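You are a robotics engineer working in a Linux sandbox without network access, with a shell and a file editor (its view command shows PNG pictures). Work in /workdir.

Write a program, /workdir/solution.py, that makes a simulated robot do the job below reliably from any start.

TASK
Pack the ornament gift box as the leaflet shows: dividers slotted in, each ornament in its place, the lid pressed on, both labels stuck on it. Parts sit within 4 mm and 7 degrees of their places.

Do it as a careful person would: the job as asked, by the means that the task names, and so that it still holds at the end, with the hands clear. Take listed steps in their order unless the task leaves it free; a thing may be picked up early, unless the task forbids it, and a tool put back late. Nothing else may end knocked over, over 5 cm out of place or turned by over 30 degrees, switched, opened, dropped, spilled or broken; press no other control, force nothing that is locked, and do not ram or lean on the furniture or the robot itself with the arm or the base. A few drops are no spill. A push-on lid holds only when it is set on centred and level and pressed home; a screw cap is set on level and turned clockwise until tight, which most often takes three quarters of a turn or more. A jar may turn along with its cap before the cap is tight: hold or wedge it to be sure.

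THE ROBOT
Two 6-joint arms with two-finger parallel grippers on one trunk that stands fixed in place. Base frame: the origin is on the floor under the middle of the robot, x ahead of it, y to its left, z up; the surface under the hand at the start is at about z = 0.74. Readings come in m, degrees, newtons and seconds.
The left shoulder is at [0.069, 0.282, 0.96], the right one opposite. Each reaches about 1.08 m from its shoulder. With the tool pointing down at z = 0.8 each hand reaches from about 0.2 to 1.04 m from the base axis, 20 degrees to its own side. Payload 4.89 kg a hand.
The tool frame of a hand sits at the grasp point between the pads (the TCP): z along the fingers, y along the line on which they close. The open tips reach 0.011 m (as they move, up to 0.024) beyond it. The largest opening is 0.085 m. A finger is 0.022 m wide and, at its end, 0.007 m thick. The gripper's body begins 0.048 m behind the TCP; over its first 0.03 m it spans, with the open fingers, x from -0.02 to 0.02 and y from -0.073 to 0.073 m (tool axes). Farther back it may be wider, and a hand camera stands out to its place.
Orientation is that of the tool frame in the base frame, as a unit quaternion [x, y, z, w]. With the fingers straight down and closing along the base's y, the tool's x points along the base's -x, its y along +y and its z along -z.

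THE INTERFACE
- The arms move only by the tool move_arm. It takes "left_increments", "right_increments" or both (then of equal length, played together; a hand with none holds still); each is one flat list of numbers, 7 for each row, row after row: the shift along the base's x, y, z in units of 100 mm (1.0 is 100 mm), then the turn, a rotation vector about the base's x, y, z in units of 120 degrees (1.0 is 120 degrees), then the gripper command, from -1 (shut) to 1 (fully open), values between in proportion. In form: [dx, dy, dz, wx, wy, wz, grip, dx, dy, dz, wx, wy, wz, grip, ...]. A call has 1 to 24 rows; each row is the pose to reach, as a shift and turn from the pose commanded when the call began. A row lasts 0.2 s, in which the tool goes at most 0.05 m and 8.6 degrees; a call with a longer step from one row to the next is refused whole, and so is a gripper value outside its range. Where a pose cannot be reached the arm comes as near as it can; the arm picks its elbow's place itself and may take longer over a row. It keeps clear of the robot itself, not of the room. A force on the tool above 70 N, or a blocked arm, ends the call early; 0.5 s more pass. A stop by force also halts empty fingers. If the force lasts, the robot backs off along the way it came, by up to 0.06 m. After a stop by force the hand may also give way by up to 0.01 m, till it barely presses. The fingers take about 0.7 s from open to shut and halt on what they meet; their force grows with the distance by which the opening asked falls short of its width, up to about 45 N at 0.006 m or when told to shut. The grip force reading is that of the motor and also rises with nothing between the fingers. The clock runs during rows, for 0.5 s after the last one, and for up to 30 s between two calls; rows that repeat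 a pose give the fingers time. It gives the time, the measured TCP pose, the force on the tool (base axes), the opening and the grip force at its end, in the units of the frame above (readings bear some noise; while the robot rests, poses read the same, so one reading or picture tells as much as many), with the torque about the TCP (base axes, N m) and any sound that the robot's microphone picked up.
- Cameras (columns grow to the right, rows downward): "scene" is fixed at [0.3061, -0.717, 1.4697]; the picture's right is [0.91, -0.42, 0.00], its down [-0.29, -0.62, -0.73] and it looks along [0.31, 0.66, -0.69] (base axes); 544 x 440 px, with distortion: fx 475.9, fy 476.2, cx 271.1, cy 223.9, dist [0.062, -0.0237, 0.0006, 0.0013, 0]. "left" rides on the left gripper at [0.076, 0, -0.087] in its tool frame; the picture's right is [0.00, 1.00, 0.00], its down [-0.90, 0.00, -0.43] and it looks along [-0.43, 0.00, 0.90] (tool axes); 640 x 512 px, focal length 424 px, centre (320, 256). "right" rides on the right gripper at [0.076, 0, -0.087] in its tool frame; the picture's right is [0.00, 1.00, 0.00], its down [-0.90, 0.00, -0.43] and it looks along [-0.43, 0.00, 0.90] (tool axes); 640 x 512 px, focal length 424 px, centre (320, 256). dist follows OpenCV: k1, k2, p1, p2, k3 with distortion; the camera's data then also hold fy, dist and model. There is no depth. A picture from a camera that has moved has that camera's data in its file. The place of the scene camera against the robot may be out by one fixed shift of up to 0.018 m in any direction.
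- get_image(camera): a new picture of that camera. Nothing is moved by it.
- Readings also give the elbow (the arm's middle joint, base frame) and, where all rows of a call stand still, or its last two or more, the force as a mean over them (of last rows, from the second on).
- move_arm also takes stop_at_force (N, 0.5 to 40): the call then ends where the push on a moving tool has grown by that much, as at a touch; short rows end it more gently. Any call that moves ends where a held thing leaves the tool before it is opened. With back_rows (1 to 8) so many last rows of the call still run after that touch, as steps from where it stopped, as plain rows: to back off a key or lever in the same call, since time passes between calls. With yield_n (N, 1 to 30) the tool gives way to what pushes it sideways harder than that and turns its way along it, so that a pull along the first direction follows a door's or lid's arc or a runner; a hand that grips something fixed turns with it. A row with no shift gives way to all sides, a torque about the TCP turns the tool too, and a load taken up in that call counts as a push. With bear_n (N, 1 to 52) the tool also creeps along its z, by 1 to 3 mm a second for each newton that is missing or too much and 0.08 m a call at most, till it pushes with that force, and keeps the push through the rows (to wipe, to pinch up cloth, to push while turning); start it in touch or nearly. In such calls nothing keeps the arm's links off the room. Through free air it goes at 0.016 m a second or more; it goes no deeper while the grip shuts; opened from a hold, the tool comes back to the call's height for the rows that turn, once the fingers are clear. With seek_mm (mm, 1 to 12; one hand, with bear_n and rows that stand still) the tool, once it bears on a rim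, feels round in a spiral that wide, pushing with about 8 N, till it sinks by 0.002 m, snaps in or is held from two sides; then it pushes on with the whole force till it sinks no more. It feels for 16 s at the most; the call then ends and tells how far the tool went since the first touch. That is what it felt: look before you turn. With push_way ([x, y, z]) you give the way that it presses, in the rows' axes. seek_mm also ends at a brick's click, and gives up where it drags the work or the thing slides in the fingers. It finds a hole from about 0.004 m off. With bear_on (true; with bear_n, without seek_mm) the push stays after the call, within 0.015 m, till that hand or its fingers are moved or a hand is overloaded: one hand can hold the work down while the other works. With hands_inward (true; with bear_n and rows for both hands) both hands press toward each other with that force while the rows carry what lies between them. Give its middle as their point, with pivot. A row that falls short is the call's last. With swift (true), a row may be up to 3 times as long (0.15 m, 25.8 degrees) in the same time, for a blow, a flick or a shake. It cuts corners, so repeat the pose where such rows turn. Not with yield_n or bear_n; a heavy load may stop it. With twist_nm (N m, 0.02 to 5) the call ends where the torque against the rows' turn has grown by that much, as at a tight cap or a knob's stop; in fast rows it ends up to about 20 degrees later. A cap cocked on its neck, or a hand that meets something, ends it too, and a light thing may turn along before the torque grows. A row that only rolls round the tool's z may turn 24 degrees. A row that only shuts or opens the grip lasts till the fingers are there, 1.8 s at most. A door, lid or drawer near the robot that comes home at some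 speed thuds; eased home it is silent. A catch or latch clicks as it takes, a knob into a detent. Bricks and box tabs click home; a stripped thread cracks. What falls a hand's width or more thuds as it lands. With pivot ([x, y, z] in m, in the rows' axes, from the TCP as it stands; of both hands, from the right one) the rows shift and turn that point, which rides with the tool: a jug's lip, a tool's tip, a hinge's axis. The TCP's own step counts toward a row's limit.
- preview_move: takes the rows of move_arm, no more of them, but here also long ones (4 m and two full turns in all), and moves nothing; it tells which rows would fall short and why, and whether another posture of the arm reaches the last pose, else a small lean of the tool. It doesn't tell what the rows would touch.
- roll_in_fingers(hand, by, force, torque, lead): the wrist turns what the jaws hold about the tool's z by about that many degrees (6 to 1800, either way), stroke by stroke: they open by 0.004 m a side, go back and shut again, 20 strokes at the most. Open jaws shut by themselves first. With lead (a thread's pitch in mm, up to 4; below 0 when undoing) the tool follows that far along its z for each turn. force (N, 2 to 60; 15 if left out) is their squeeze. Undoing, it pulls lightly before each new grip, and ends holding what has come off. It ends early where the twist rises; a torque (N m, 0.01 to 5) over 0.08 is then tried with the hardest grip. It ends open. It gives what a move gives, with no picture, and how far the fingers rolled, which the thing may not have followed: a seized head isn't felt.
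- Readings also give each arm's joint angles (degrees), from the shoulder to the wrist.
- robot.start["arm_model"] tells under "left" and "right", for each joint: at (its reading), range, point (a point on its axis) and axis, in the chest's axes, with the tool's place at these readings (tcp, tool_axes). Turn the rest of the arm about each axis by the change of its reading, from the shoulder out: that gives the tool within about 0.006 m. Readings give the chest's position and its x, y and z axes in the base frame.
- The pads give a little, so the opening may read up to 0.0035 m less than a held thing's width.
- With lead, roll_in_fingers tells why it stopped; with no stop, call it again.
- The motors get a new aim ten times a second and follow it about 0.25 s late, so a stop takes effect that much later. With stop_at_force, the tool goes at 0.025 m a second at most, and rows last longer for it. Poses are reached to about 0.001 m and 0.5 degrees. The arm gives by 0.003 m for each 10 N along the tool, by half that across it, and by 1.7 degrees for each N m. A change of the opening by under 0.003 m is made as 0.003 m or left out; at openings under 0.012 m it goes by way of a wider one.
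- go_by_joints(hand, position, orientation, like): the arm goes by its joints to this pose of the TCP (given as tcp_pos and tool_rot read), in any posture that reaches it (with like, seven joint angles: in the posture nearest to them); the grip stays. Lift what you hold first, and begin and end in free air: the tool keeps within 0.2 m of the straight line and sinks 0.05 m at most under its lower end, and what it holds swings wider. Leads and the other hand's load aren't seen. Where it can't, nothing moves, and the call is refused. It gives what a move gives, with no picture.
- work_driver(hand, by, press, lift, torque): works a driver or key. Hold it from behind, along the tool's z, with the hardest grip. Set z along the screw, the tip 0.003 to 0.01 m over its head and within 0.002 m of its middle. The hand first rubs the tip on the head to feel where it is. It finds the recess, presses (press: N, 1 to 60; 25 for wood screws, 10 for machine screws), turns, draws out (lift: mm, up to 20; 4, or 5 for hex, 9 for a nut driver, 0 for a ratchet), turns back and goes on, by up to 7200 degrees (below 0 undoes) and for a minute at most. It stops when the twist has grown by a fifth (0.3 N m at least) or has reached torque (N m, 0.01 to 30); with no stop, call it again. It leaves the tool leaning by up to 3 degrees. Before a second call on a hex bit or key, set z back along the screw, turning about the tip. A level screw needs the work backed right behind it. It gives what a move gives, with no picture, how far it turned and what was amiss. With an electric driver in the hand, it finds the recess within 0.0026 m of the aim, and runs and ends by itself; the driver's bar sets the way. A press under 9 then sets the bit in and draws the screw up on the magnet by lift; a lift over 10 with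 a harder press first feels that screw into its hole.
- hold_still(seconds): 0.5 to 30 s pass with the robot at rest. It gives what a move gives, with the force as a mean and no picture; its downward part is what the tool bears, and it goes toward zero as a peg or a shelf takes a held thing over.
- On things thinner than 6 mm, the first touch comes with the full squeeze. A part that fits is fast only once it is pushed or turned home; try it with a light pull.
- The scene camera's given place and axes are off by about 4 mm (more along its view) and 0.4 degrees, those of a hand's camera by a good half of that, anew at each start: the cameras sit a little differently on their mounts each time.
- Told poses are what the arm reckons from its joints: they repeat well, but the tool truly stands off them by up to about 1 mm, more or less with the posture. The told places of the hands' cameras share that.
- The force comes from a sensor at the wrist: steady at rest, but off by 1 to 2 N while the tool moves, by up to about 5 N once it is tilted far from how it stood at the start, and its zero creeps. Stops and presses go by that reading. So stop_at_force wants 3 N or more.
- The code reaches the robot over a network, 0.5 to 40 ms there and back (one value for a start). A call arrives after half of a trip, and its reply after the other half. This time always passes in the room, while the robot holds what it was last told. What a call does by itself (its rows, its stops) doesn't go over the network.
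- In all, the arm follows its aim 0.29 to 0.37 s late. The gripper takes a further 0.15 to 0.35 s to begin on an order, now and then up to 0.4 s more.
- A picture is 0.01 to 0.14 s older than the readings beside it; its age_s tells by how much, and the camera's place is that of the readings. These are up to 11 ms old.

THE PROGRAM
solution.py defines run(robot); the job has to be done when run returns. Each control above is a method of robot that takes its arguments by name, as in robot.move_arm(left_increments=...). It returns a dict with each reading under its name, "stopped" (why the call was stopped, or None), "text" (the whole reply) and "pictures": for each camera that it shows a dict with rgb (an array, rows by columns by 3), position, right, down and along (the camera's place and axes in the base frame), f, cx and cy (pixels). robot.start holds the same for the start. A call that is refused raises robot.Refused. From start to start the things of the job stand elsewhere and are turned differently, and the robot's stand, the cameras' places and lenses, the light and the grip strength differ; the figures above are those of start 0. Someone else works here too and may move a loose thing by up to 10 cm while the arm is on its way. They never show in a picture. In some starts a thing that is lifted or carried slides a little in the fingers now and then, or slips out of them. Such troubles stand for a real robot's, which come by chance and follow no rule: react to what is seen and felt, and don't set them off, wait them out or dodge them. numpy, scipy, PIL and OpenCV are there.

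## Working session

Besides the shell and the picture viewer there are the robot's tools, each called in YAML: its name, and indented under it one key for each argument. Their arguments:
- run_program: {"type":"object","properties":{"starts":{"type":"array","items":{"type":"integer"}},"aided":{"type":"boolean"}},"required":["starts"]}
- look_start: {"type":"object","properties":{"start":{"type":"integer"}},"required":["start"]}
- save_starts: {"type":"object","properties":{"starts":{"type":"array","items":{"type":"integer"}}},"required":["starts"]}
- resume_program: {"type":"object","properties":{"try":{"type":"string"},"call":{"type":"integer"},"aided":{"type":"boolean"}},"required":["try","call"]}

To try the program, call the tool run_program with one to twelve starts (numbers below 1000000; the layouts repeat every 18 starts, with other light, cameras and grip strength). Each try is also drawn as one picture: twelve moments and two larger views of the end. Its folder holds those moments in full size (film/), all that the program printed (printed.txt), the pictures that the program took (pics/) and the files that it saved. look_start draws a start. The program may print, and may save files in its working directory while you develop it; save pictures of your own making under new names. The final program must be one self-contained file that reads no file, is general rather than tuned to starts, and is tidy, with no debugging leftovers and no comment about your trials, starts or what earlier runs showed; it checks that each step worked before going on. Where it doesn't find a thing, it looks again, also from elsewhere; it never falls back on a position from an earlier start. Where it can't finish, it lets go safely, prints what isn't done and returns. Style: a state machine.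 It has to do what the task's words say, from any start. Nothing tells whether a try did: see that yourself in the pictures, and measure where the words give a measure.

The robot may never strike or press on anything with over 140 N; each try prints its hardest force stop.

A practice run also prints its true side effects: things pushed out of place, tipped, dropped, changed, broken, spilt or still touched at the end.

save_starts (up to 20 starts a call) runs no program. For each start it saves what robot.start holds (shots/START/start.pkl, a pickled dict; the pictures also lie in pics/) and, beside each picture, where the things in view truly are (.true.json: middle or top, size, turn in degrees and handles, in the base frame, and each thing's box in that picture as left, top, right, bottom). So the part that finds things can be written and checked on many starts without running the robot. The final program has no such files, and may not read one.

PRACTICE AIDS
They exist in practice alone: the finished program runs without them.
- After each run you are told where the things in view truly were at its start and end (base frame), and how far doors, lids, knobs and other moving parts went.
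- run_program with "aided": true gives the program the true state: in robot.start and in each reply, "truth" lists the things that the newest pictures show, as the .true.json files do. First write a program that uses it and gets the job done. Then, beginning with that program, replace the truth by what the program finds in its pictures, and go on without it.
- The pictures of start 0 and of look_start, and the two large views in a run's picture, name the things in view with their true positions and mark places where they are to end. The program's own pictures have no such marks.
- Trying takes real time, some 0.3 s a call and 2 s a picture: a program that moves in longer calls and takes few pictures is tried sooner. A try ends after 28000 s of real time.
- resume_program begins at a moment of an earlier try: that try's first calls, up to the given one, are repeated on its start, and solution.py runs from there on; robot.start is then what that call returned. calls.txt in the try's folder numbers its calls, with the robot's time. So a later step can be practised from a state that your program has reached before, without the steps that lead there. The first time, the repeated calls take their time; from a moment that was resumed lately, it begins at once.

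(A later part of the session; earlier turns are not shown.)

```bash
cd /workdir && cat src/40_bench.py src/50_steps.py
```

```text
# ------------------------------------------------------------------ the workplace

CRUISE = 0.88
OPEN = 0.085
WORLD = Frame(np.zeros(3), 0.0)


def block(frame, middle, half, rounding=0.0, rise=0.0):
    """An obstacle: a box with rounded edges, its +x end raised by `rise` degrees."""
    return np.r_[frame.place(middle), (spin(frame.yaw) @ turn([0.0, -rise, 0.0])).ravel(), half, rounding]


def clearance(blocks, spheres):
    """The least gap between some blocks and some spheres."""
    if spheres is None:
        return -np.inf
    local = (spheres[:, :3] - blocks[:, None, :3]) @ blocks[:, 3:12].reshape(-1, 3, 3)
    beyond = np.abs(local) - blocks[:, None, 12:15]
    distance = np.linalg.norm(np.maximum(beyond, 0), axis=-1) + np.minimum(beyond.max(-1), 0)
    return float((distance - blocks[:, 15:] - spheres[:, 3]).min())


class Bench:
    """The two arms and all that is known of the table."""
    SURVEY = [("right", 0.55, -0.36), ("left", 0.48, 0.3), ("left", 0.86, 0.3),
              ("right", 0.88, -0.36), ("right", 0.82, -0.03), ("right", 0.48, -0.03)]

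    def __init__(self, robot):
        self.arms = {name: Arm(robot, name) for name in ("left", "right")}
        self.arm = self.arms["right"]       # the one at work
        self.arm.partner, self.arms["left"].partner = self.arms["left"], self.arm
        self.tray = self.rack = self.leaflet = self.dispenser = self.lid = self.left_wall = None
        self.racked = list(RACK)
        self.slotted = []                   # half length and place of the dividers in the tray
        self.things = []                    # ornaments that are not packed
        self.packed = []                    # places in the tray that are filled
        self.views = []                     # of the last survey
        self.surveys = 0
        self.label_turn = None              # which way round the labels go on

    # ---- obstacles

    def leaflet_block(self):
        return block(self.leaflet, LEAFLET_RISE / 2 + (0.05, 0, -0.031), (0.157, 0.212, 0.06), rise=58.3)

    def room(self, arm, other_at=None):
        """The tall obstacles for an arm; the other arm is parked unless its pose is given."""
        other = arm.partner
        spheres = other.spheres(other_at or other.park, 0.0)
        return np.array([block(WORLD, (0.0, 0, 0.4), (0.15, 0.6, 0.41)), self.leaflet_block(),
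                         block(WORLD, (0.6, self.left_wall + 0.5, 1), (1, 0.5, 1)),
                         block(self.leaflet, (0.7, 0, 0), (0.5, 1, 1))]
                        + [block(WORLD, s[:3], (0, 0, 0), s[3]) for s in spheres if s[3] > 0.01])

    def dividers(self, but=None):
        """Frame, half sizes and middle of the dividers that stand in the rack or the tray."""
        return ([(self.rack, (slot[0], 0.0015, 0.018), (0, slot[1], -0.018)) for slot in self.racked if slot is not but]
                + [(self.in_tray(place), (half, 0.0015, 0.018), (0, 0, -0.018)) for half, place in self.slotted])

    def clutter(self, but=None, level=TABLE):
        """The table, taken to be at that level, and the low things on it."""
        blocks = [block(WORLD, (0.6, 0, level - 0.101), (1, 1, 0.1)),
                  block(self.dispenser, (-0.012, 0, -0.02), (0.04, 0.06, 0.02)),
                  block(self.rack, (0, 0, -0.035), (0.053, 0.044, 0.007)),
                  block(self.tray, (0, 0, -0.042), (0.112, 0.082, 0.001))]
        blocks += [block(frame, middle, half) for frame, half, middle in self.dividers(but)]
        blocks += [block(self.tray, (x, 0, -0.022), (0.0015, 0.082, 0.022)) for x in (-0.1105, 0.1105)]
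        blocks += [block(self.tray, (0, y, -0.022), (0.112, 0.0015, 0.022)) for y in (-0.0805, 0.0805)]
        if self.lid and self.lid is not but:
            blocks += [block(self.lid, (0, 0, -0.015), (0.114, 0.084, 0.015)), block(self.lid, (0, 0, 0), (0, 0, 0), 0.024)]
        for thing in self.things + [Thing(kind, self.in_tray(place)) for kind, place in self.packed]:
            half = SHAPES[thing.kind].half
            if thing is not but:
                blocks.append(block(thing.frame, (0, 0, 0), (max(half[0] - 0.75 * half[1], 0) * (thing.kind not in BALLS), 0, 0), half[1]))
        return np.array(blocks)

    def known_lines(self):
        """The ends of the edges of the tray, the rack and the dividers that stand in them."""
        boxes = [(self.tray, (0.112, 0.082, 0.022), (0, 0, -0.022)), (self.tray, (0.109, 0.079, 0.02), (0, 0, -0.02)),
                 (self.rack, (0.053, 0.044, 0.007), (0, 0, -0.035))]
        boxes += [(self.rack, (0.053, 0.002, 0.0), (0, y, -0.028)) for _, y in RACK]
        return np.array([frame.place([edge.start, edge.end]) for frame, half, middle in boxes + self.dividers()
                         for edge in box_edges(np.array(half), middle)])

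    def in_tray(self, place):
        """The frame at (x, y, height over the tray's floor, yaw) of the tray."""
        return Frame(at_height(self.tray.place((place[0], place[1], 0.0)), FLOOR + place[2]), self.tray.yaw + place[3])

    # ---- moving

    def route(self, arm, goal, blocks, start=None):
        """Poses that take an arm clear over the table to a goal; None if there are none."""
        start = start or arm.pose

        def gap(pose):
            return clearance(blocks, arm.spheres(pose, arm.asked))

        def is_free(a, b):
            return all(gap(pose) >= least for pose in steps_between(a, b, 0.025, 15))

        def ways_up(pose):
            raised = [pose.at_height(max(pose.pos[2], z)).shifted(-pull * heading(arm.outward(pose.pos)))
                      for z, pull in ((CRUISE, 0), (CRUISE, 0.03), (CRUISE, 0.07), (0.95, 0), (0.95, 0.1), (1.03, 0.18))]
            return (top for top in raised if is_free(pose, top))

        least = min(0.0, gap(goal), max(gap(start), -0.05)) - MM
        if least == -np.inf:
            return None
        for via in ([], [arm.park.at_height(0.98).shifted((0.1, -0.1 * arm.side, 0))]):
            for first in ways_up(start):
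                for last in ways_up(goal):
                    path = [first, *via, last]
                    if all(is_free(a, b) for a, b in zip(path, path[1:])):
                        return path + [goal]
        return None

    def make_way(self, arm):
        """Parks the other arm."""
        other = arm.partner
        if length(other.pose.pos - other.park.pos) > 0.01:
            self.travel(other, other.park, arm.pose)

    def travel(self, arm, goal, other_at=None, **options):
        """Takes an arm to a pose, after parking the other one unless that stays at `other_at`."""
        if other_at is None:
            self.make_way(arm)
        self.arm = arm
        path = self.route(arm, goal, np.vstack([self.room(arm, other_at), self.clutter()]))
        if path is None:
            raise Trouble(f"the {arm.name} arm has no free way")
        arm.go(*path, **options)

    def is_free(self, arm, poses, opening, blocks):
        return all(clearance(blocks, arm.spheres(pose, opening)) >= 0 for pose in poses)

    def nearer_first(self, point):
        return sorted(self.arms.values(), key=lambda arm: length(arm.base - point) - 0.1 * (arm is self.arm))

    # ---- looking

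    def viewpoints(self, arm, point, distance, slant=0.0, yaws=None):
        """Free poses from which an arm sees a point; first those that look down at it with that slant."""
        blocks = np.vstack([self.room(arm), self.clutter()])
        yaws = arm.outward(point) + span(150, 30) if yaws is None else yaws
        choices = [(abs(25 + pitch - slant) + 0.06 * abs(yaw - arm.pose.yaw), yaw, pitch)
                   for yaw in yaws for pitch in (-22, -10, 0, 12, 25, 38)]
        for _, yaw, pitch in sorted(choices):
            pose = arm.unwound(aimed(point, yaw, distance, pitch * heading(yaw)))
            if self.is_free(arm, [pose], OPEN, blocks):
                yield pose

    def look_at(self, point, distance=0.22, arm=None, **options):
        """A close picture of a point, taken with an empty hand."""
        for arm in [arm] if arm else self.nearer_first(point):
            for pose in self.viewpoints(arm, point, distance, **options):
                if self.route(arm, pose, self.room(arm)):
                    self.travel(arm, pose, opening=OPEN, rest=2)
                    return arm.look()
        raise Trouble("no arm can look there")

    def look_round(self, point):
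        """Slanting pictures of a point from four sides, as far as the arms can go."""
        arm, views = self.nearer_first(point)[0], []
        for yaw in arm.outward(point) + np.array([-135, -45, 45, 135]):
            with suppress(Trouble):
                views.append(self.look_at(point, 0.32, arm, slant=28, yaws=yaw + span(30, 15)))
        return views

    def survey(self):
        """Pictures of the whole table from high up, each time from somewhat other places."""
        shift = 0.05 * heading(140 * self.surveys) * (self.surveys > 0)
        views = {name: [] for name in self.arms}
        for arm in (self.arm, self.arm.partner):
            if self.rack:
                self.travel(arm, arm.park, arm.partner.pose)
            arm.go(arm.pose.at_height(max(arm.pose.pos[2], 1.08)), opening=0.0 if self.surveys % 2 else OPEN)
        for (name, x, y), (next_name, *_) in zip(self.SURVEY, self.SURVEY[1:] + self.SURVEY[1:2]):
            arm = self.arms[name]
            poses = [aimed((x, y, TABLE) + shift * (1, 0.4, 0), 0.0, 0.48, (lean, 0.0, 0.0)) for lean in range(-20, 20, 4)]
            arm.go(next(pose for pose in poses if arm.joints(pose.raised(0.01))), rest=2)
            views[name].append(arm.look())
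            if name != next_name:
                arm.go(arm.park)
        for name, arm in self.arms.items():
            arm.grey = table_grey(views[name]) if arm.grey is None else arm.grey
            for view in views[name]:
                view.grey = arm.grey
        self.views = views["right"] + views["left"]
        self.surveys += 1

    def is_ornament(self, thing, view):
        """Not if it is printed on the leaflet, off the table, the lid's bow or already packed."""
        pos = thing.frame.pos
        sight = np.c_[np.linspace(view.pos, pos, 40), np.zeros(40)]
        taken = [self.in_tray(place).pos for _, place in self.packed]
        taken += [view.on_level(view.project(self.lid.pos + 0.012 * UP), pos[2])] if self.lid else []
        return (clearance(self.leaflet_block()[None], sight) > 0 and pos[1] < self.left_wall
                and -0.62 < self.leaflet.local(pos)[0] < 0.2 and all(length(flat(pos - p)) > 0.02 for p in taken))

    def note(self, view):
        """Brings the list of ornaments up to date with a picture."""
        spotted = [thing for thing in spot_ornaments(view) if self.is_ornament(thing, view)]

        def same(a, b):
            reach = SHAPES[a.kind].half[0] * (0.8 if max(a.blur, b.blur) > 1 else 0.3) + 0.012
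            return SHAPES[a.kind].colour == SHAPES[b.kind].colour and length(flat(a.frame.pos - b.frame.pos)) < reach

        for old in list(self.things):
            new = next((thing for thing in spotted if same(old, thing)), None)
            if new and new.blur > old.blur + 0.1:
                spotted.remove(new)
            elif new or (view.sees(old.extent()).all() and length(view.pos - old.frame.pos) < old.blur + 0.1):
                self.things.remove(old)
        self.things += spotted

    def track_tray(self, *views, reach=0.005):
        """Measures the tray anew; False unless the pictures show it about where it was."""
        _, frame = home_in(views, TRAY_FINE, self.tray, reach, 400 * reach)
        share, frame = fit_outline(views, TRAY_FINE, frame, both_ways=True)
        if share > 0.3:
            self.tray = frame
        return share > 0.3

    def measure_tray(self, arm):
        """Measures the tray from straight above, with an empty hand."""
        if not self.track_tray(self.look_at(self.tray.pos, 0.28, arm, slant=10)):
            self.refind_tray(arm)

    def refind_tray(self, arm):
        """Looks for the tray round its last place, with whatever the hand holds."""
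        views = []
        for pose in itertools.islice(self.viewpoints(arm, self.tray.pos, 0.36, slant=15), 0, 8, 4):
            self.travel(arm, pose, rest=2)
            views.append(arm.look())
        spots = self.tray.pos + corners(span(0.14, 0.01), span(0.14, 0.01), (0.0,))
        score, frame = scan(views, TRAY_ROUGH, spots, self.tray.yaw + span(85, 5), 0.01)
        if score < 0.3:
            raise Trouble("the tray is not to be seen")
        self.tray = fit_outline(views, TRAY_FINE, home_in(views, TRAY_FINE, frame, 0.004, 2.0)[1])[1]

    def free_spots(self):
        """Bare places on the table where a thing can be put down for a while."""
        spots = corners(np.arange(max(0.34, self.leaflet.pos[0] - 0.52), 0.85, 0.03), np.arange(-0.4, 0.4, 0.03), (TABLE,))
        around = corners(span(0.045, 0.015), span(0.045, 0.015), (0.0,))
        blocks = np.vstack([self.clutter()[1:], self.leaflet_block()])
        bare = []
        for spot in spots:
            kraft = [v.lookup(v.colours["kraft"], v.project(spot + around)).mean()
                     for v in self.views if v.sees(spot + around).all()]
            gap = clearance(blocks, np.r_[spot + 0.015 * UP, 0.0][None])
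            if kraft and min(kraft) < 0.03 and gap > 0.065:
                bare.append((length(spot - self.tray.pos) - 4 * min(gap, 0.1), tuple(spot)))
        return [np.array(spot) for _, spot in sorted(bare)]


# ------------------------------------------------------------------ the steps of the job

class State(Enum):
    FIND = "find"           # measure the part from close by
    SEARCH = "search"       # look over the whole table again
    PICK = "pick"
    SET_ASIDE = "set_aside"  # put it down where it can be taken in a better way
    HAND_OVER = "hand_over"
    PLACE = "place"
    CHECK = "check"
    CORRECT = "correct"
    RECOVER = "recover"
    DONE = "done"


@dataclass
class Move:
    """How a part is to be taken and held; with `aside`, it goes there instead of to its place."""
    arm: Arm
    pick: Pose
    opening: float
    hold: Hold
    aside: Frame = None
    turn: float = 0.0       # of a part that fits both ways round


class Step:
    """One step of the leaflet. Each state is a method that returns the next state."""
    vital = True            # the later steps make no sense without it

    def __init__(self, bench, name):
        self.bench, self.name = bench, name
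        self.move = None
        self.flaw = None    # what is amiss with it although it is over

    def search(self):
        self.bench.survey()
        for view in self.bench.views:
            self.bench.note(view)
        return State.FIND

    def recover(self):
        arm = self.bench.arm
        if arm.pose.pos[2] < CRUISE - 0.03:
            arm.follow(arm.pose.backed(0.05), step=0.015)
        if arm.load is not None and arm.holds:
            return State.PLACE
        arm.load = None
        return State.CHECK

    def judge(self, distance, angle):
        """Notes it if the part is too far from its place, in millimetres or degrees."""
        if distance > 4 or abs(angle) > 7:
            self.flaw = f"it seems to be {distance:.0f} mm and {abs(angle):.0f} degrees off its place"

    def let_go(self):
        """Puts down whatever is still held, on a bare part of the table."""
        bench, arm = self.bench, self.bench.arm
        if arm.load is None or not arm.holds:
            return
        hold = Hold.of(Frame(arm.pose.pos, 0.0), arm.pose)
        blocks = np.vstack([bench.room(arm), bench.clutter()[1:]])
        for spot, yaw in itertools.product(bench.free_spots(), sorted(span(180, 30), key=abs)):
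            low = hold.pose(arm, Frame(spot + 0.026 * UP, yaw))
            if bench.is_free(arm, [low], arm.opening + 0.01, blocks) and self.can_go(arm, low.at_height(CRUISE)):
                bench.travel(arm, low.at_height(CRUISE))
                arm.touch(low, 4)
                arm.grip(arm.opening + 0.01)
                arm.go(arm.pose.backed(0.05), step=0.012)
                return
        raise Trouble("there is no room to put it down")

    def grasp_gap(self, arm, pick, opening, width, blocks):
        """How freely a hand can come down to a pick and close there."""
        return min(clearance(blocks, arm.spheres(pose, fingers)) for pose, fingers in (
            (pick, opening), (pick, width), (pick.backed(0.02), opening), (pick.backed(0.05), OPEN)))

    def can_go(self, arm, *goals):
        """Whether an arm can go to these poses one after the other."""
        path = [arm.pose]
        for goal in goals:
            way = self.bench.route(arm, goal, self.bench.room(arm), path[-1])
            if way is None:
                return False
            path += way
        return True

    def hover(self):
        """Takes the open hand to just over the pick, and a picture from there."""
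        self.bench.travel(self.move.arm, self.move.pick.backed(0.05), opening=OPEN, rest=2)
        return self.move.arm.look()

    def come_down(self):
        """Goes on from `hover` to the pick."""
        arm, pick = self.move.arm, self.move.pick
        arm.grip(self.move.opening)
        arm.go(pick.backed(0.035), rest=0)
        if arm.touch(pick, 6) and length(arm.pose.pos - pick.pos) > 0.003:
            raise Trouble("the fingers met something on the way down")

    def take(self, squeeze, widths, points, radius):
        """Grips the part, which has spheres of that radius round its points."""
        arm = self.move.arm
        arm.squeeze(squeeze)
        if not (arm.holds and widths[0] < arm.opening < widths[1]):
            found = arm.opening
            arm.grip(self.move.opening)
            raise Trouble(f"the fingers closed to {found / MM:.1f} mm")
        arm.load = self.move.hold.load(points, radius)

    def lift(self):
        self.move.arm.go(self.move.pick.backed(0.06), step=0.012, rest=0)

    def show_tray(self, pose, **options):
        """Carries the part to a pose over the tray and measures the tray from there."""
        arm = self.move.arm
        self.bench.travel(arm, pose, rest=2, **options)
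        if not arm.holds:
            raise Trouble("it has slipped out of the fingers")
        view = arm.look()
        if not self.bench.track_tray(view):
            arm.go(pose.shifted(-0.05 * heading(pose.yaw)), rest=2)
            behind = arm.look()
            arm.go(pose)
            if not self.bench.track_tray(view, behind):
                self.bench.refind_tray(arm)
                raise Trouble("the tray was not where it had been")
        return view

    def feel_top(self, arm, point, yaw, force):
        """Presses on a point with shut fingers: how much higher than expected it was found."""
        pose = arm.unwound(tips_at(point, yaw))
        self.bench.travel(arm, pose.raised(0.025), opening=0.0, rest=3)
        met = arm.touch(pose.raised(-0.009), force)
        height = arm.actual.pos[2] - pose.pos[2] if met else -np.inf
        arm.go(pose.raised(0.025), rest=0)
        return height


class Survey(Step):
    """Finds what stands on the table, and each hand camera's error on its mount."""

    def __init__(self, bench):
        super().__init__(bench, "looking over the table")
        self.views = []

    def find(self):
        bench = self.bench
        bench.survey()
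        self.views += bench.views
        tray_score, tray = find_tray(self.views)
        leaflet_score, leaflet = find_leaflet(self.views)
        dispenser_score, dispenser = find_dispenser(self.views)
        rack_score, rack = find_rack(self.views, RACK, tray) if tray else (0.0, None)
        if tray_score < 0.3 or min(leaflet_score, dispenser_score, rack_score) < 0.15:
            return State.FIND
        bench.tray, bench.leaflet, bench.dispenser, bench.rack = tray, leaflet, dispenser, rack
        bench.left_wall = find_left_wall(self.views)
        for view in bench.views:
            bench.note(view)
        return State.CHECK

    def check(self):
        bench = self.bench
        for arm in bench.arms.values():
            views = []
            for side, height in ((-80, 0.19), (-80, 0.06), (80, 0.06), (80, 0.19)):
                yaw = arm.outward(bench.tray.pos) + side
                bench.travel(arm, Pose(bench.tray.pos + height * UP - 0.03 * heading(yaw), yaw), opening=OPEN, rest=2)
                views.append(arm.look())
            frames = [fit_at_any_depth(view, TRAY_FINE, bench.tray)[1] for view in views]
            mount, frame, error = calibrate(views, TRAY_FINE, frames)
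            if error > 0.5:
                bench.refind_tray(arm)
                return State.CHECK
            arm.mount, bench.tray = mount, frame
        Lid(bench).measure()
        return State.DONE

    def recover(self):
        return State.FIND
```

```bash
cd /workdir && cat src/55_ornament.py src/70_run.py
```

```text
@dataclass
class Push:
    """A push across a cell, in millimetres: with the back of the shut fingers, or with one pad of the open hand."""
    start: float            # y of the pushing face
    end: float
    height: float = 3.0     # of the finger tip over the tray's floor
    opening: float = 0.0
    lean: float = 0.0


@dataclass
class Way:
    """How one kind of ornament is handled, in millimetres. The cells leave no room for the fingers
    round its place, so it is set down beside it and pushed, or let go from a little higher."""
    width: float            # between the pads
    squeeze: float          # the opening asked for
    release: float
    depth: float            # of the finger tips beyond its middle
    along: tuple            # places along it where it can be gripped
    down_y: float           # where it is set down
    drop: float = 0.0
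    push: Push = None


WAYS = {
    "cone": Way(29.6, 26.6, 32, 5, (-4,), 32, push=Push(49.5, 39.3)),
    "yarn": Way(31, 23, 37, 4, (0,), 33.5, push=Push(52, 40.8)),
    "gold": Way(35, 32, 37, 2, (0,), 60.7, drop=25.5),
    "red": Way(35, 32, 37, 2, (0,), 60.7, drop=25.5),
    "cinnamon": Way(28, 24, 31, 5, (0, 15, -15, 28, -28), 49.5, push=Push(32, 48.2)),
    "sprig": Way(25, 22, 31.5, 1, (0, -12, 12), 29.6, drop=7.5, push=Push(45, 34.7, 21, 65, 12)),
}
CAP_TILT = 50.0


class Ornament(Step):
    """Puts one ornament of a kind in its place: x, y (mm) and yaw in the tray."""
    vital = False

    def __init__(self, bench, name, kind, x, y, yaw):
        super().__init__(bench, name)
        self.kind, self.shape, self.way = kind, SHAPES[kind], WAYS[kind]
        self.place_in_tray = (x * MM, y * MM, self.shape.rest, yaw)
        self.thing = self.cap = self.view = None
        self.lying = None       # where it is thought to lie in its cell
        self.pushed_to = None

    # ---- finding it

    def measure(self, views, frame, any_way=False, **plays):
        """Its frame near a rough one; None if nothing fits there."""
        turns = {"cone": np.arange(0, 360, 45), "sprig": (0, 180)}.get(self.kind, (0,)) if any_way else (0,)
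        share, frame = max((fit_ornament(views, self.kind, frame.moved((0, 0, t)), **plays) for t in turns),
                           key=lambda fit: fit[0])
        if self.kind == "sprig":
            berries, by_berries = match_berries(views, frame)
            if berries > 0.45:
                across = by_berries.local(frame.pos)[1]
                frame = Frame(by_berries.place((0, across * (abs(across) > 0.003), 0)), by_berries.yaw)
        return frame if share > 0.5 else None

    def find(self):
        bench = self.bench
        likely = [t for t in bench.things if t.kind == self.kind
                  or (SHAPES[t.kind].colour == self.shape.colour and t.blur > 0.3)]
        if not likely:
            return State.SEARCH
        wanted = min(likely, key=lambda t: (t.kind != self.kind) + length(t.frame.pos - bench.tray.pos))
        bench.things.remove(wanted)
        self.view = bench.look_at(wanted.frame.pos)
        bench.note(self.view)
        near = [t for t in bench.things if t.kind == self.kind and length(t.frame.pos - wanted.frame.pos) < 0.04]
        if not near:
            return State.FIND
        self.thing = min(near, key=lambda t: t.blur + length(t.frame.pos - wanted.frame.pos))
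        start = self.view.on_level(self.view.project(self.thing.frame.pos), TABLE + 0.002 + self.shape.rest)
        frame = self.measure([self.view], Frame(start, self.thing.frame.yaw), True, z_play=0.3)
        if frame is None:
            bench.things.remove(self.thing)
            return State.FIND
        self.thing.frame = frame
        self.cap = self.look_for_cap() if self.kind in BAUBLES else None
        return State.PICK

    def look_for_cap(self):
        centre, arm = self.thing.frame.pos, self.bench.arm
        cap = find_cap([self.view], self.kind, centre)
        for yaw in arm.outward(centre) + np.array([0, 80, 155, -155, -80]):
            pose = next(self.bench.viewpoints(arm, centre, 0.17, 63, yaw + span(15, 15)), None) if cap is None else None
            if pose and self.can_go(arm, pose):
                self.bench.travel(arm, pose, rest=2)
                view = arm.look()
                cap = find_cap([view], self.kind, (self.measure([self.view, view], self.thing.frame, z_play=10) or self.thing.frame).pos)
        return cap

    # ---- choosing a grip

    def holding(self, twist, lean=(0.0, 0.0, 0.0), along=0.0, depth=None):
        depth = self.way.depth if depth is None else depth
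        return Hold(Pose(np.array([along * MM, 0.0, 0.0]), twist, lean).backed(tip_reach(self.way.width * MM) - depth * MM))

    def upright_grips(self, arm, frame, cap):
        """Picks after which the hand can put it straight down in the tray, each with its hold."""
        if cap is not None:
            first = np.cross(cap, (1.0, 0.01, 0.0) if cap[2] > 0.99 else UP)
            for angle, twist in itertools.product(range(0, 360, 15), (0, 180)):
                across = turn(cap * angle) @ first / length(first)
                hold = self.holding(twist)
                axes = np.column_stack([np.cross(across, cap), across, cap]) @ turn([0.0, -CAP_TILT, 0.0])
                pick = pose_from(frame.pos + axes @ hold.tool.pos, axes @ hold.tool.axes, 0.0)
                if length(pick.lean) < 58 and abs(across[2]) < 0.3:
                    yield arm.unwound(pick), hold
        else:
            for along, twist in itertools.product(self.way.along, (0, 180)):
                hold = self.holding(twist, along=along)
                for yaw in range(0, 360, 15) if self.kind in BALLS else (0,):
                    yield hold.pose(arm, frame.moved((0, 0, yaw))), hold

    def openings(self):
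        return 2 * self.shape.half[1] + np.array([0.016, 0.008])

    def set_down(self, turned=0.0):
        x, y, z, yaw = self.place_in_tray
        return self.bench.in_tray((x, np.sign(y) * self.way.down_y * MM, z + self.way.drop * MM, yaw + turned))

    def plan_direct(self, frame, cap):
        bench = self.bench
        clutter = bench.clutter(self.thing, max(TABLE, frame.pos[2] - self.shape.rest))
        for arm in bench.nearer_first(frame.pos):
            room, moves, ends = bench.room(arm), [], {}
            blocks = np.vstack([room, clutter])
            for (pick, hold), turned in itertools.product(self.upright_grips(arm, frame, cap),
                                                          (0, 180) if self.kind == "cinnamon" else (0,)):
                put = hold.pose(arm, self.set_down(turned))
                key = tuple(np.r_[put.pos, put.yaw].round(4))
                if key not in ends:
                    around = [put.shifted(y * heading(put.yaw + 90)) for y in (-0.035, 0.035)]
                    ends[key] = bench.is_free(arm, around + [put.at_height(CRUISE)], 0.03, room)
                for opening in self.openings() if ends[key] else ():
                    gap = self.grasp_gap(arm, pick, opening, self.way.width * MM, blocks)
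                    if gap >= 0:
                        turns = abs(pick.yaw - arm.outward(pick.pos)) + abs(put.yaw - arm.outward(put.pos))
                        cost = 0.00002 * turns + 0.3 * abs(hold.tool.pos[0]) - opening - min(gap, 0.006)
                        moves.append((cost, len(moves), Move(arm, pick, opening, hold, turn=turned), put))
                        break
            for _, _, move, put in sorted(moves)[:6]:
                if self.can_go(arm, move.pick.backed(0.05), put.at_height(CRUISE)):
                    return move
        return None

    def any_grips(self):
        """All holds in which it can be moved, the plainest first."""
        leans = [size * heading(way) for size in (12, 22, 32, 40, 48) for way in range(0, 360, 30)]
        twists = range(0, 360, 30) if self.kind in BALLS else (0, 180)
        for skew, depth in ((0, 4), (0, 0), (25, 3), (-25, 3), (0, -3), (45, 2), (-45, 2)):
            for lean, along, twist in itertools.product([np.zeros(3)] + leans, self.way.along, twists):
                if not (skew and self.kind in BALLS):
                    yield self.holding(twist + skew, lean, along, depth), self.holding(twist, lean @ spin(skew), along, depth), skew

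    def plan_aside(self):
        """A move to a free place on the table, from where it can be taken straight to the tray."""
        bench, frame = self.bench, self.thing.frame
        clutter = bench.clutter(self.thing, max(TABLE, frame.pos[2] - self.shape.rest))
        spots = bench.free_spots()
        spots = spots[:3] + spots[3::max(1, len(spots) // 8)]
        arms = [(arm, np.vstack([bench.room(arm), clutter])) for arm in bench.nearer_first(frame.pos)]
        for (taking, hold, skew), (arm, blocks) in itertools.product(self.any_grips(), arms):
            pick = taking.pose(arm, frame)
            if arm.joints(pick) is None:
                continue
            wider = 0.03 * np.tan(np.radians(abs(skew))) * 1.2
            opening = next((o for o in self.openings() + wider if self.grasp_gap(arm, pick, o, self.way.width * MM, blocks) >= 0), None)
            if opening is None or not self.can_go(arm, pick.backed(0.05)):
                continue
            holds = [self.holding(0, (pitch, 0.0, 0.0)) for pitch in (0, 18, -45)] if self.kind in BALLS else [hold]
            for held, spot, yaw in itertools.product(holds, spots, span(135, 45)):
                aside = Frame(spot + self.shape.rest * UP, arm.outward(spot) + yaw - held.tool.yaw)
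                put = held.pose(arm, aside)
                cap = None if self.cap is None else put.axes @ pick.axes.T @ self.cap
                if cap is not None and cap[2] < 0.35:
                    continue
                if (self.grasp_gap(arm, put, self.way.release * MM + 0.004, self.way.width * MM,
                                   np.vstack([bench.room(arm), bench.clutter(self.thing)])) >= 0
                        and self.can_go(arm, pick.backed(0.05), put.backed(0.05)) and self.plan_direct(aside, cap)):
                    return Move(arm, pick, opening, held, aside)
        return None

    # ---- moving it

    def pick(self):
        planned = self.thing.frame
        self.move = move = self.plan_direct(planned, self.cap) or self.plan_aside()
        if move is None:
            raise Trouble("no arm can take it")
        view = self.hover()
        frame = self.measure([self.view, view], planned, z_play=3)
        again = frame and self.measure([view], frame, z_play=0.01)
        if again is None or length(again.pos - frame.pos) > 0.003 or length(flat(frame.pos - planned.pos)) > 0.005:
            self.bench.note(view)
            return State.FIND
        frame = Frame(frame.pos, planned.yaw) if self.kind in BALLS else frame
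        move.pick = Hold.of(planned, move.pick).pose(move.arm, frame)
        reach = self.shape.half[0] - self.shape.half[1]
        self.come_down()
        self.take(self.way.squeeze * MM, (0.018, 0.04), np.linspace((-reach, 0, 0), (reach, 0, 0), 5), 0.02)
        self.bench.things.remove(self.thing)
        self.lift()
        return State.SET_ASIDE if move.aside else State.PLACE

    def set_aside(self):
        bench, move, arm = self.bench, self.move, self.move.arm
        put = move.hold.pose(arm, move.aside)
        bench.travel(arm, put.raised(0.035))
        if not arm.holds:
            raise Trouble("it has slipped out of the fingers")
        arm.touch(put, 4)
        arm.grip(self.way.release * MM + 0.004)
        arm.go(put.backed(0.05), step=0.012, rest=0)
        bench.things.append(Thing(self.kind, move.aside))
        return State.FIND

    def place(self):
        move, arm = self.move, self.move.arm
        if move.aside:
            return State.SET_ASIDE
        view = self.show_tray(move.hold.pose(arm, self.set_down(move.turn)).at_height(CRUISE - 0.02))
        expected = move.hold.frame(arm.actual)
        share, frame = fit_ornament([view], self.kind, expected, yaw_play=0.3, z_play=0.01)
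        slide = expected.local(frame.pos)[0]
        if (share > 0.55) if self.kind in BAUBLES else (share > 0.85 and abs(slide) > 0.0025):
            move.hold = Hold.of(Frame(expected.place((slide, 0, 0)), expected.yaw), arm.actual)
        put = move.hold.pose(arm, self.set_down(move.turn))
        arm.go(put.at_height(RIM + 0.045), rest=0)
        return self.lower(put)

    def lower(self, put):
        """Sets it down in its cell and draws the hand out."""
        arm = self.move.arm
        if arm.touch(put, 4) and arm.pose.pos[2] > put.pos[2] + 0.005:
            raise Trouble("it met something on the way down")
        arm.grip(self.way.release * MM)
        arm.go(put.at_height(RIM + 0.04), step=0.008, rest=0)
        self.lying, self.pushed_to = self.set_down().moved((0, 0, 0, -self.way.drop)), None
        return State.CHECK

    # ---- bringing it to its exact place

    def error(self):
        """How far it lies from its place: along the cell and outward (mm), and turned (degrees)."""
        goal = self.bench.in_tray(self.place_in_tray)
        along, across, _ = (self.lying.pos - goal.pos) @ spin(self.bench.tray.yaw) / MM
        turned = 0.0 if self.kind in BALLS else wrap(self.lying.yaw - goal.yaw)
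        return along, across * np.sign(self.place_in_tray[1]), turned

    def check(self):
        bench = self.bench
        if self.lying is None:
            return State.FIND
        view = bench.look_at(self.lying.pos + 0.3 * flat(bench.tray.pos - self.lying.pos), 0.25, self.move.arm)
        before = bench.tray
        if not bench.track_tray(view):
            bench.refind_tray(bench.arm)
            self.lying = Frame(bench.tray.place(before.local(self.lying.pos)), self.lying.yaw + bench.tray.yaw - before.yaw)
            return State.CHECK
        bench.note(view)
        frame = self.measure([view], self.lying, z_play=0.01)
        if frame is None or length(frame.pos - self.lying.pos) > 0.02:
            self.lying = None
            return State.FIND
        self.lying = frame
        bench.things = [t for t in bench.things if SHAPES[t.kind].colour != self.shape.colour
                        or (np.abs(frame.local(t.frame.pos)) > self.shape.half)[:2].any()]
        along, across, turned = self.error()
        if self.way.push and (self.is_short() or self.is_off_line()):
            return State.CORRECT
        bench.packed.append((self.kind, self.place_in_tray))
        self.judge(np.hypot(along, across), turned)
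        return State.DONE

    def is_short(self):
        push = self.way.push
        return self.error()[1] * np.sign(push.start - push.end) > 1.8

    def is_off_line(self):
        """Whether a push would not do, and there is still room for the fingers round it."""
        along, across, turned = self.error()
        near_set_down = abs(across + abs(self.place_in_tray[1]) / MM - self.way.down_y) < 3
        return near_set_down and (abs(along) > 2.2 or abs(turned) > 6)

    def correct(self):
        return self.shift() if self.is_off_line() else self.push()

    def shift(self):
        """Takes it again where it lies and sets it down in line with its place."""
        move, arm = self.move, self.move.arm
        along, _, turned = self.error()
        move.hold = self.holding(round(move.hold.tool.yaw / 180) * 180, along=min(self.way.along, key=abs))
        put = move.hold.pose(arm, self.set_down(move.turn))
        pick = replace(put, yaw=put.yaw + turned).shifted(along * MM * heading(self.bench.tray.yaw))
        self.bench.travel(arm, pick.at_height(RIM + 0.04), opening=self.way.release * MM, rest=3)
        if arm.touch(pick, 5) and arm.pose.pos[2] > pick.pos[2] + 0.004:
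            raise Trouble("the fingers met something beside it")
        arm.squeeze(self.way.squeeze * MM)
        arm.go(pick.raised(0.003), put.raised(0.003), step=0.002)
        return self.lower(put)

    def push(self):
        """Pushes it across its cell; a further push goes as much farther as is still missing."""
        arm, push = self.move.arm, self.way.push
        x, y, _, yaw = self.place_in_tray
        direction, across = np.sign(push.end - push.start), self.error()[1]
        end = push.end if self.pushed_to is None else self.pushed_to - across
        start = push.start if push.opening else end + across - 3 * direction
        outward = np.sign(y) * heading(self.bench.tray.yaw + 90)

        def pose(face):
            at = self.bench.in_tray((x + self.way.along[0] * MM * np.cos(np.radians(yaw)),
                                     np.sign(y) * face * MM, push.height * MM, 0))
            down = self.move.hold.tool.yaw + self.set_down(self.move.turn).yaw
            hand = arm.unwound(tips_at(at.pos, down, push.lean * direction * outward, push.opening * MM))
            sideways = hand.axes[:, 1] * np.sign(hand.axes[:, 1] @ outward) * direction
            return hand.shifted(sideways * MM * (push.opening / 2 if push.opening else -13))

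        self.bench.travel(arm, pose(start).backed(0.045), opening=push.opening * MM, rest=4)
        if arm.touch(pose(start), 5) and arm.pose.pos[2] > pose(start).pos[2] + 0.004:
            raise Trouble("the fingers met something beside it")
        arm.go(pose(end), step=0.001)
        arm.go(pose(end - direction), pose(end - direction).backed(0.05), step=0.012, rest=0)
        self.lying, self.pushed_to = self.lying.moved((*(-across * outward[:2]), 0)), end
        return State.CHECK


# ------------------------------------------------------------------ the state machine

PATIENCE = {State.SEARCH: 3, State.SET_ASIDE: 4, State.RECOVER: 5}      # visits to a state within one step


def agenda(bench):
    """The steps in the leaflet's order."""
    ornaments = [("pine cone", "cone", 83.7, 24.8, 0), ("yarn ball", "yarn", 84, -24.8, 0),
                 ("gold bauble", "gold", 84, -61.3, 0), ("red bauble", "red", 84, 61.3, 0),
                 ("cinnamon bundle", "cinnamon", 0, 60.4, 0), ("berry sprig", "sprig", 0, 21.7, 0)]
    return [Survey(bench),
            Divider(bench, "the long divider", RACK[0], 0.0),
            Divider(bench, "the first short divider", RACK[1], 0.0573),
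            Divider(bench, "the second short divider", RACK[2], -0.0573),
            *(Ornament(bench, f"the {which} {name}", kind, sign * x, sign * y, yaw + 90 - 90 * sign)
              for name, kind, x, y, yaw in ornaments for which, sign in (("first", 1), ("second", -1))),
            Lid(bench),
            Label(bench, "the price label", 0),
            Label(bench, "the caution label", 1)]


def carry_out(step):
    """Runs a step from state to state. Returns why it could not be done, or None."""
    state, visits, reason = State.FIND, Counter(), "it was not found"
    while state is not State.DONE:
        visits[state] += 1
        if visits[state] > PATIENCE.get(state, 10):
            return reason
        try:
            state = getattr(step, state.value)()
        except Trouble as trouble:
            reason, state = str(trouble), State.RECOVER
            print(f"{step.name}: {reason}")
    return step.flaw


def run(robot):
    bench = Bench(robot)
    steps, undone = agenda(bench), []
    while steps:
        step = steps.pop(0)
        reason = carry_out(step)
        if reason:
            undone.append(f"{step.name} ({reason})")
            with suppress(Trouble):
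                step.let_go()
            if step.vital:
                undone += [later.name for later in steps]
                break
    for arm in (bench.arm, bench.arm.partner):
        with suppress(Trouble):
            if arm.pose.pos[2] < arm.park.pos[2] - 0.05:
                bench.travel(arm, arm.park, arm.partner.pose)
    print("Not done: " + "; ".join(undone) if undone else "The box is packed.")
```

```bash
cd /workdir && cat src/52_divider.py
```

```text
class Divider(Step):
    """Takes a divider from the rack, or from where it has fallen, and slots it into the tray."""

    def __init__(self, bench, name, slot, x):
        super().__init__(bench, name)
        self.slot, self.half = slot, slot[0]
        self.place_in_tray = (x, 0.0, DIVIDER_HEIGHT, 90.0 if x else 0.0)
        self.outline = Outline(divider_edges(self.half), 0.004)
        self.frame = None
        self.next_move = None   # of the other hand, if this one cannot slot it in as it holds it
        self.attempts = 0

    # ---- finding it

    def measure(self, view, near, reach):
        """Its frame as it stands in the rack."""
        _, frame = home_in([view], self.outline, near, reach, 3.0)
        share, frame = fit_outline([view], self.outline, frame)
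        return frame if share > 0.45 else None

    def pick_out(self, views):
        """Its score and frame, wherever it lies."""
        return find_card([without(view, self.bench.known_lines()) for view in views], self.half)

    def find(self):
        bench = self.bench
        if self.slot not in bench.racked:
            return self.find_fallen()
        expected = Frame(bench.rack.place((0.0, self.slot[1], 0.0)), bench.rack.yaw)
        view = bench.look_at(expected.pos, 0.26, slant=15)
        bench.note(view)
        self.frame = self.measure(view, expected, 0.012)
        if self.frame is None:
            return State.SEARCH
        bench.rack = Frame(self.frame.place((0.0, -self.slot[1], 0.0)), self.frame.yaw)
        return State.PICK

    def find_fallen(self):
        bench = self.bench
        views = bench.look_round(at_height(self.frame.pos, TABLE + 0.02))
        bench.track_tray(*views, reach=0.02)
        for view in views:
            bench.note(view)
        score, frame = self.pick_out(views)
        if score < 0.58:
            return State.SEARCH
        self.frame = frame
        off_place = bench.in_tray(self.place_in_tray).local(frame.place(corners((-self.half, self.half), (0,), (0,))))
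        return State.CHECK if np.abs(off_place[:, 1:]).max() < 0.005 else State.PICK

    def search(self):
        bench = self.bench
        super().search()
        score, frame = find_rack(bench.views, bench.racked, bench.tray)
        if score > 0.15:
            bench.rack = frame
        if self.slot not in bench.racked:
            self.frame = self.pick_out(bench.views)[1] or self.frame
        return State.FIND

    # ---- choosing a grip

    @staticmethod
    def holding(offset, twist, lean, width=0.0):
        return Hold(tips_at((offset, 0.0, -0.018 + abs(lean) * 0.00012), twist, (lean, 0.0, 0.0), width))

    def insertions(self, arm):
        """The ways in which an arm can slot it in, the best first: cost, hold, turn and the pose over the tray."""
        goal, room, ways = self.bench.in_tray(self.place_in_tray), self.bench.room(arm), []
        offsets = (0.022, -0.022, 0.045, -0.045) if self.place_in_tray[0] else (0.0, 0.03, -0.03)
        for lean, offset, twist, turned in itertools.product((0, 15, -15, 30, -30, 42, -42, 52, -52), offsets,
                                                             (0, 180), (0, 180)):
            hold = self.holding(offset, twist, lean)
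            put = hold.pose(arm, goal.moved((0, 0, turned)))
            if (abs(offset - 0.05 * np.tan(np.radians(lean))) < self.half + 0.01
                    and self.bench.is_free(arm, [put, put.raised(0.06)], 0.0, room)):
                cost = 100 * abs(lean) + 3000 * abs(offset) + abs(put.yaw - arm.outward(put.pos))
                ways.append((cost, hold, turned, put.raised(0.06)))
        return sorted(ways, key=lambda way: way[0])

    def plan_direct(self):
        """A pinch of its faces; if it lies aslant, closing the fingers may set it straighter."""
        bench, moves = self.bench, []
        for rank, arm in enumerate(bench.nearer_first(self.frame.pos)):
            blocks = np.vstack([bench.room(arm), bench.clutter(but=self.slot)])
            righting = [-np.sign(self.frame.roll) * skew for skew in (0, 12, 24) if skew <= abs(self.frame.roll)]
            for (cost, hold, turned, over), skew in itertools.product(self.insertions(arm), righting):
                pick, opening = hold.pose(arm, rolled(self.frame, skew)), 0.018 + 0.0006 * abs(skew)
                if (length(pick.lean) < 58 and self.grasp_gap(arm, pick, opening, 0.0, blocks) >= 0
                        and bench.is_free(arm, [pick.backed(0.06)], 0.0, blocks)):
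                    cost += 700 * rank + abs(pick.yaw - arm.outward(pick.pos)) + 150 * abs(skew)
                    moves.append((cost, len(moves), Move(arm, pick, opening, hold, turn=turned), over))
        return next((move for _, _, move, over in sorted(moves) if self.can_go(move.arm, move.pick.backed(0.05), over)), None)

    def plan_handover(self):
        """Any grip, on its faces or across its width, and the move with which the other hand takes over."""
        bench = self.bench
        arms = [(arm, np.vstack([bench.room(arm), bench.clutter()]), self.insertions(arm.partner)[:24])
                for arm in bench.nearer_first(self.frame.pos)]
        offsets = sorted(span(self.half - 0.015, 0.015), key=lambda offset: abs(abs(offset) - 0.04))
        for skew, lean, offset, side, twist, (arm, blocks, ways) in itertools.product(
                (0, 12, -12), (0, 20, -20), offsets, (90, -90, 180, 0), (0, 180), arms):
            width = DIVIDER_HEIGHT if side % 180 else 0.0
            hold, opening = self.holding(offset, twist, lean, width), 0.045 if width else 0.024
            pick = hold.pose(arm, rolled(self.frame, side + skew))
            if (length(pick.lean) < 50 and self.grasp_gap(arm, pick.backed(0.003), opening, width, blocks) >= 0
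                    and self.can_go(arm, pick.backed(0.05))):
                for meeting, taking in self.meetings(arm, hold, side, offset, ways):
                    return Move(arm, pick, opening, hold, rolled(meeting, side)), taking
        raise Trouble("no arm can take it")

    def meetings(self, arm, hold, side, offset, ways):
        """Frames in the air at which the other hand can pinch it, each with that hand's move."""
        bench, other = self.bench, arm.partner
        blocks = np.vstack([bench.room(arm), bench.clutter()])
        for x, yaw, roll in itertools.product((0.52, 0.62), (0, 180, 30, 210, -30, 150), (-side / 2, side / 2)):
            meeting = Frame(np.array([x, 0.0, CRUISE + abs(side) * 0.0003]), yaw, roll=roll)
            giving = hold.pose(arm, rolled(meeting, side))
            if length(giving.lean) > 20 + abs(side) / 2 or not bench.is_free(arm, [giving, giving.backed(0.06)], 0.05, blocks):
                continue
            room = np.vstack([bench.room(other, giving), bench.clutter()])
            for _, pinch, turned, _ in ways:
                pick = pinch.pose(other, meeting)
                apart = abs(pinch.tool.pos[0] + 0.024 * pinch.tool.axes[0, 2] - offset)
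                if apart > 0.04 and self.grasp_gap(other, pick, 0.03, 0.0, room) > 0.01:
                    yield meeting, Move(other, pick, 0.03, pinch, turn=turned)

    # ---- moving it

    def pick(self):
        bench, direct = self.bench, self.plan_direct()
        self.move, self.next_move = (direct, None) if direct else self.plan_handover()
        move, view = self.move, self.hover()
        if self.slot in bench.racked:
            frame = self.measure(view, self.frame, 0.004)
            if frame is None:
                return State.FIND
            move.pick = move.hold.pose(move.arm, frame)
        elif card_outline(self.half, 0.004).score([view], self.frame.pos[None], self.frame.axes, 0.002)[0] < 0.3:
            return State.FIND
        self.come_down()
        if move.opening > DIVIDER_HEIGHT:
            frame = move.hold.frame(move.pick)
            move.arm.touch(move.pick.backed(-0.008), 4, step=0.002)
            move.pick = move.arm.pose.backed(0.0018)
            move.arm.go(move.pick)
            move.hold = Hold.of(frame, move.pick)
        self.close()
        bench.racked = [slot for slot in bench.racked if slot is not self.slot]
        self.lift()
        return State.HAND_OVER if self.next_move else State.PLACE

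    def close(self):
        squeeze, widths = (0.0325, (0.033, 0.039)) if self.move.opening > DIVIDER_HEIGHT else (0.0, (0.0005, 0.006))
        self.take(squeeze, widths, corners(span(self.half, self.half / 4), (0,), (-0.018,)), 0.022)
        self.attempts = 0

    def hand_over(self):
        bench, giving, taking = self.bench, self.move, self.next_move
        bench.travel(giving.arm, giving.hold.pose(giving.arm, giving.aside))
        if not giving.arm.holds:
            raise Trouble("it has slipped out of the fingers")
        bench.travel(taking.arm, taking.pick.backed(0.05), giving.arm.pose, opening=taking.opening)
        self.move = taking
        try:
            self.come_down()
            self.close()
        except Trouble:
            self.move, bench.arm = giving, giving.arm
            taking.arm.follow(taking.pick.backed(0.06), step=0.012)
            raise
        self.next_move = None
        giving.arm.grip(giving.opening + 0.01)
        giving.arm.go(giving.arm.pose.backed(0.06), step=0.012)
        return State.PLACE

    def set_aside(self):
        """Stands it on the table, to be measured and taken anew."""
        self.let_go()
        self.frame = Frame(self.move.arm.pose.pos, 0.0)
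        return State.FIND

    def place(self):
        bench, move, arm = self.bench, self.move, self.move.arm

        def pose(along, bottom, tilt=0.0, across=0.0):
            goal = bench.in_tray(self.place_in_tray).moved((0, 0, move.turn))
            return move.hold.pose(arm, Frame(at_height(goal.place((along, across, 0)), bottom + DIVIDER_HEIGHT), goal.yaw, tilt))

        self.show_tray(pose(0.0, RIM + 0.03))
        self.attempts += 1
        tilt = np.degrees(0.006 / self.half)
        arm.go(pose(-0.005, RIM + 0.014, tilt), step=0.02)
        if arm.touch(pose(-0.005, RIM + 0.002, tilt), 5):
            raise Trouble("its lower end did not go into the tray")
        arm.go(pose(0.0022, RIM + 0.002, tilt), step=0.003)
        if arm.touch(pose(0.0022, RIM - 0.004), 6) or arm.touch(pose(0.0012, RIM - 0.008), 6):
            raise Trouble("it caught on the way in")
        for across in MM * np.array([0, 1, -1, 2, -2]):
            if across:
                arm.go(pose(0.0012, 0.0, across=across).at_height(arm.pose.pos[2] + 0.004), step=0.002)
            arm.touch(pose(0.0012, FLOOR - 0.003, across=across), 12)
            if arm.actual.pos[2] < pose(0.0, FLOOR + 0.004).pos[2]:
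                arm.grip(0.012)
                arm.go(arm.pose.backed(0.04), step=0.015, rest=0)
                return State.CHECK
        raise Trouble("it did not go all the way down")

    def check(self):
        bench = self.bench
        bench.measure_tray(bench.arm)
        self.frame, arm = bench.in_tray(self.place_in_tray), bench.arm
        yaw = arm.outward(self.frame.pos) + wrap(self.frame.yaw - arm.outward(self.frame.pos), 180)
        for x in (-0.035, 0.035):
            if not -0.004 < self.feel_top(arm, self.frame.place((x, 0.0, 0.0)), yaw, 6) < 0.003:
                return State.FIND
        bench.slotted.append((self.half, self.place_in_tray))
        return State.DONE

    def recover(self):
        arm = self.move.arm if self.move and self.move.arm.load is not None else self.bench.arm
        if arm.load is not None:
            self.frame = self.move.hold.frame(arm.actual)
        carried = arm.load is not None and arm.holds
        if arm.pose.pos[2] < CRUISE - 0.03:
            arm.follow(arm.pose.raised(0.05) if carried else arm.pose.backed(0.05), step=0.015)
        self.bench.arm = arm
        if not carried:
            arm.load = None
            return State.FIND
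        if self.next_move:
            return State.HAND_OVER
        return State.PLACE if self.attempts < 2 else State.SET_ASIDE
```

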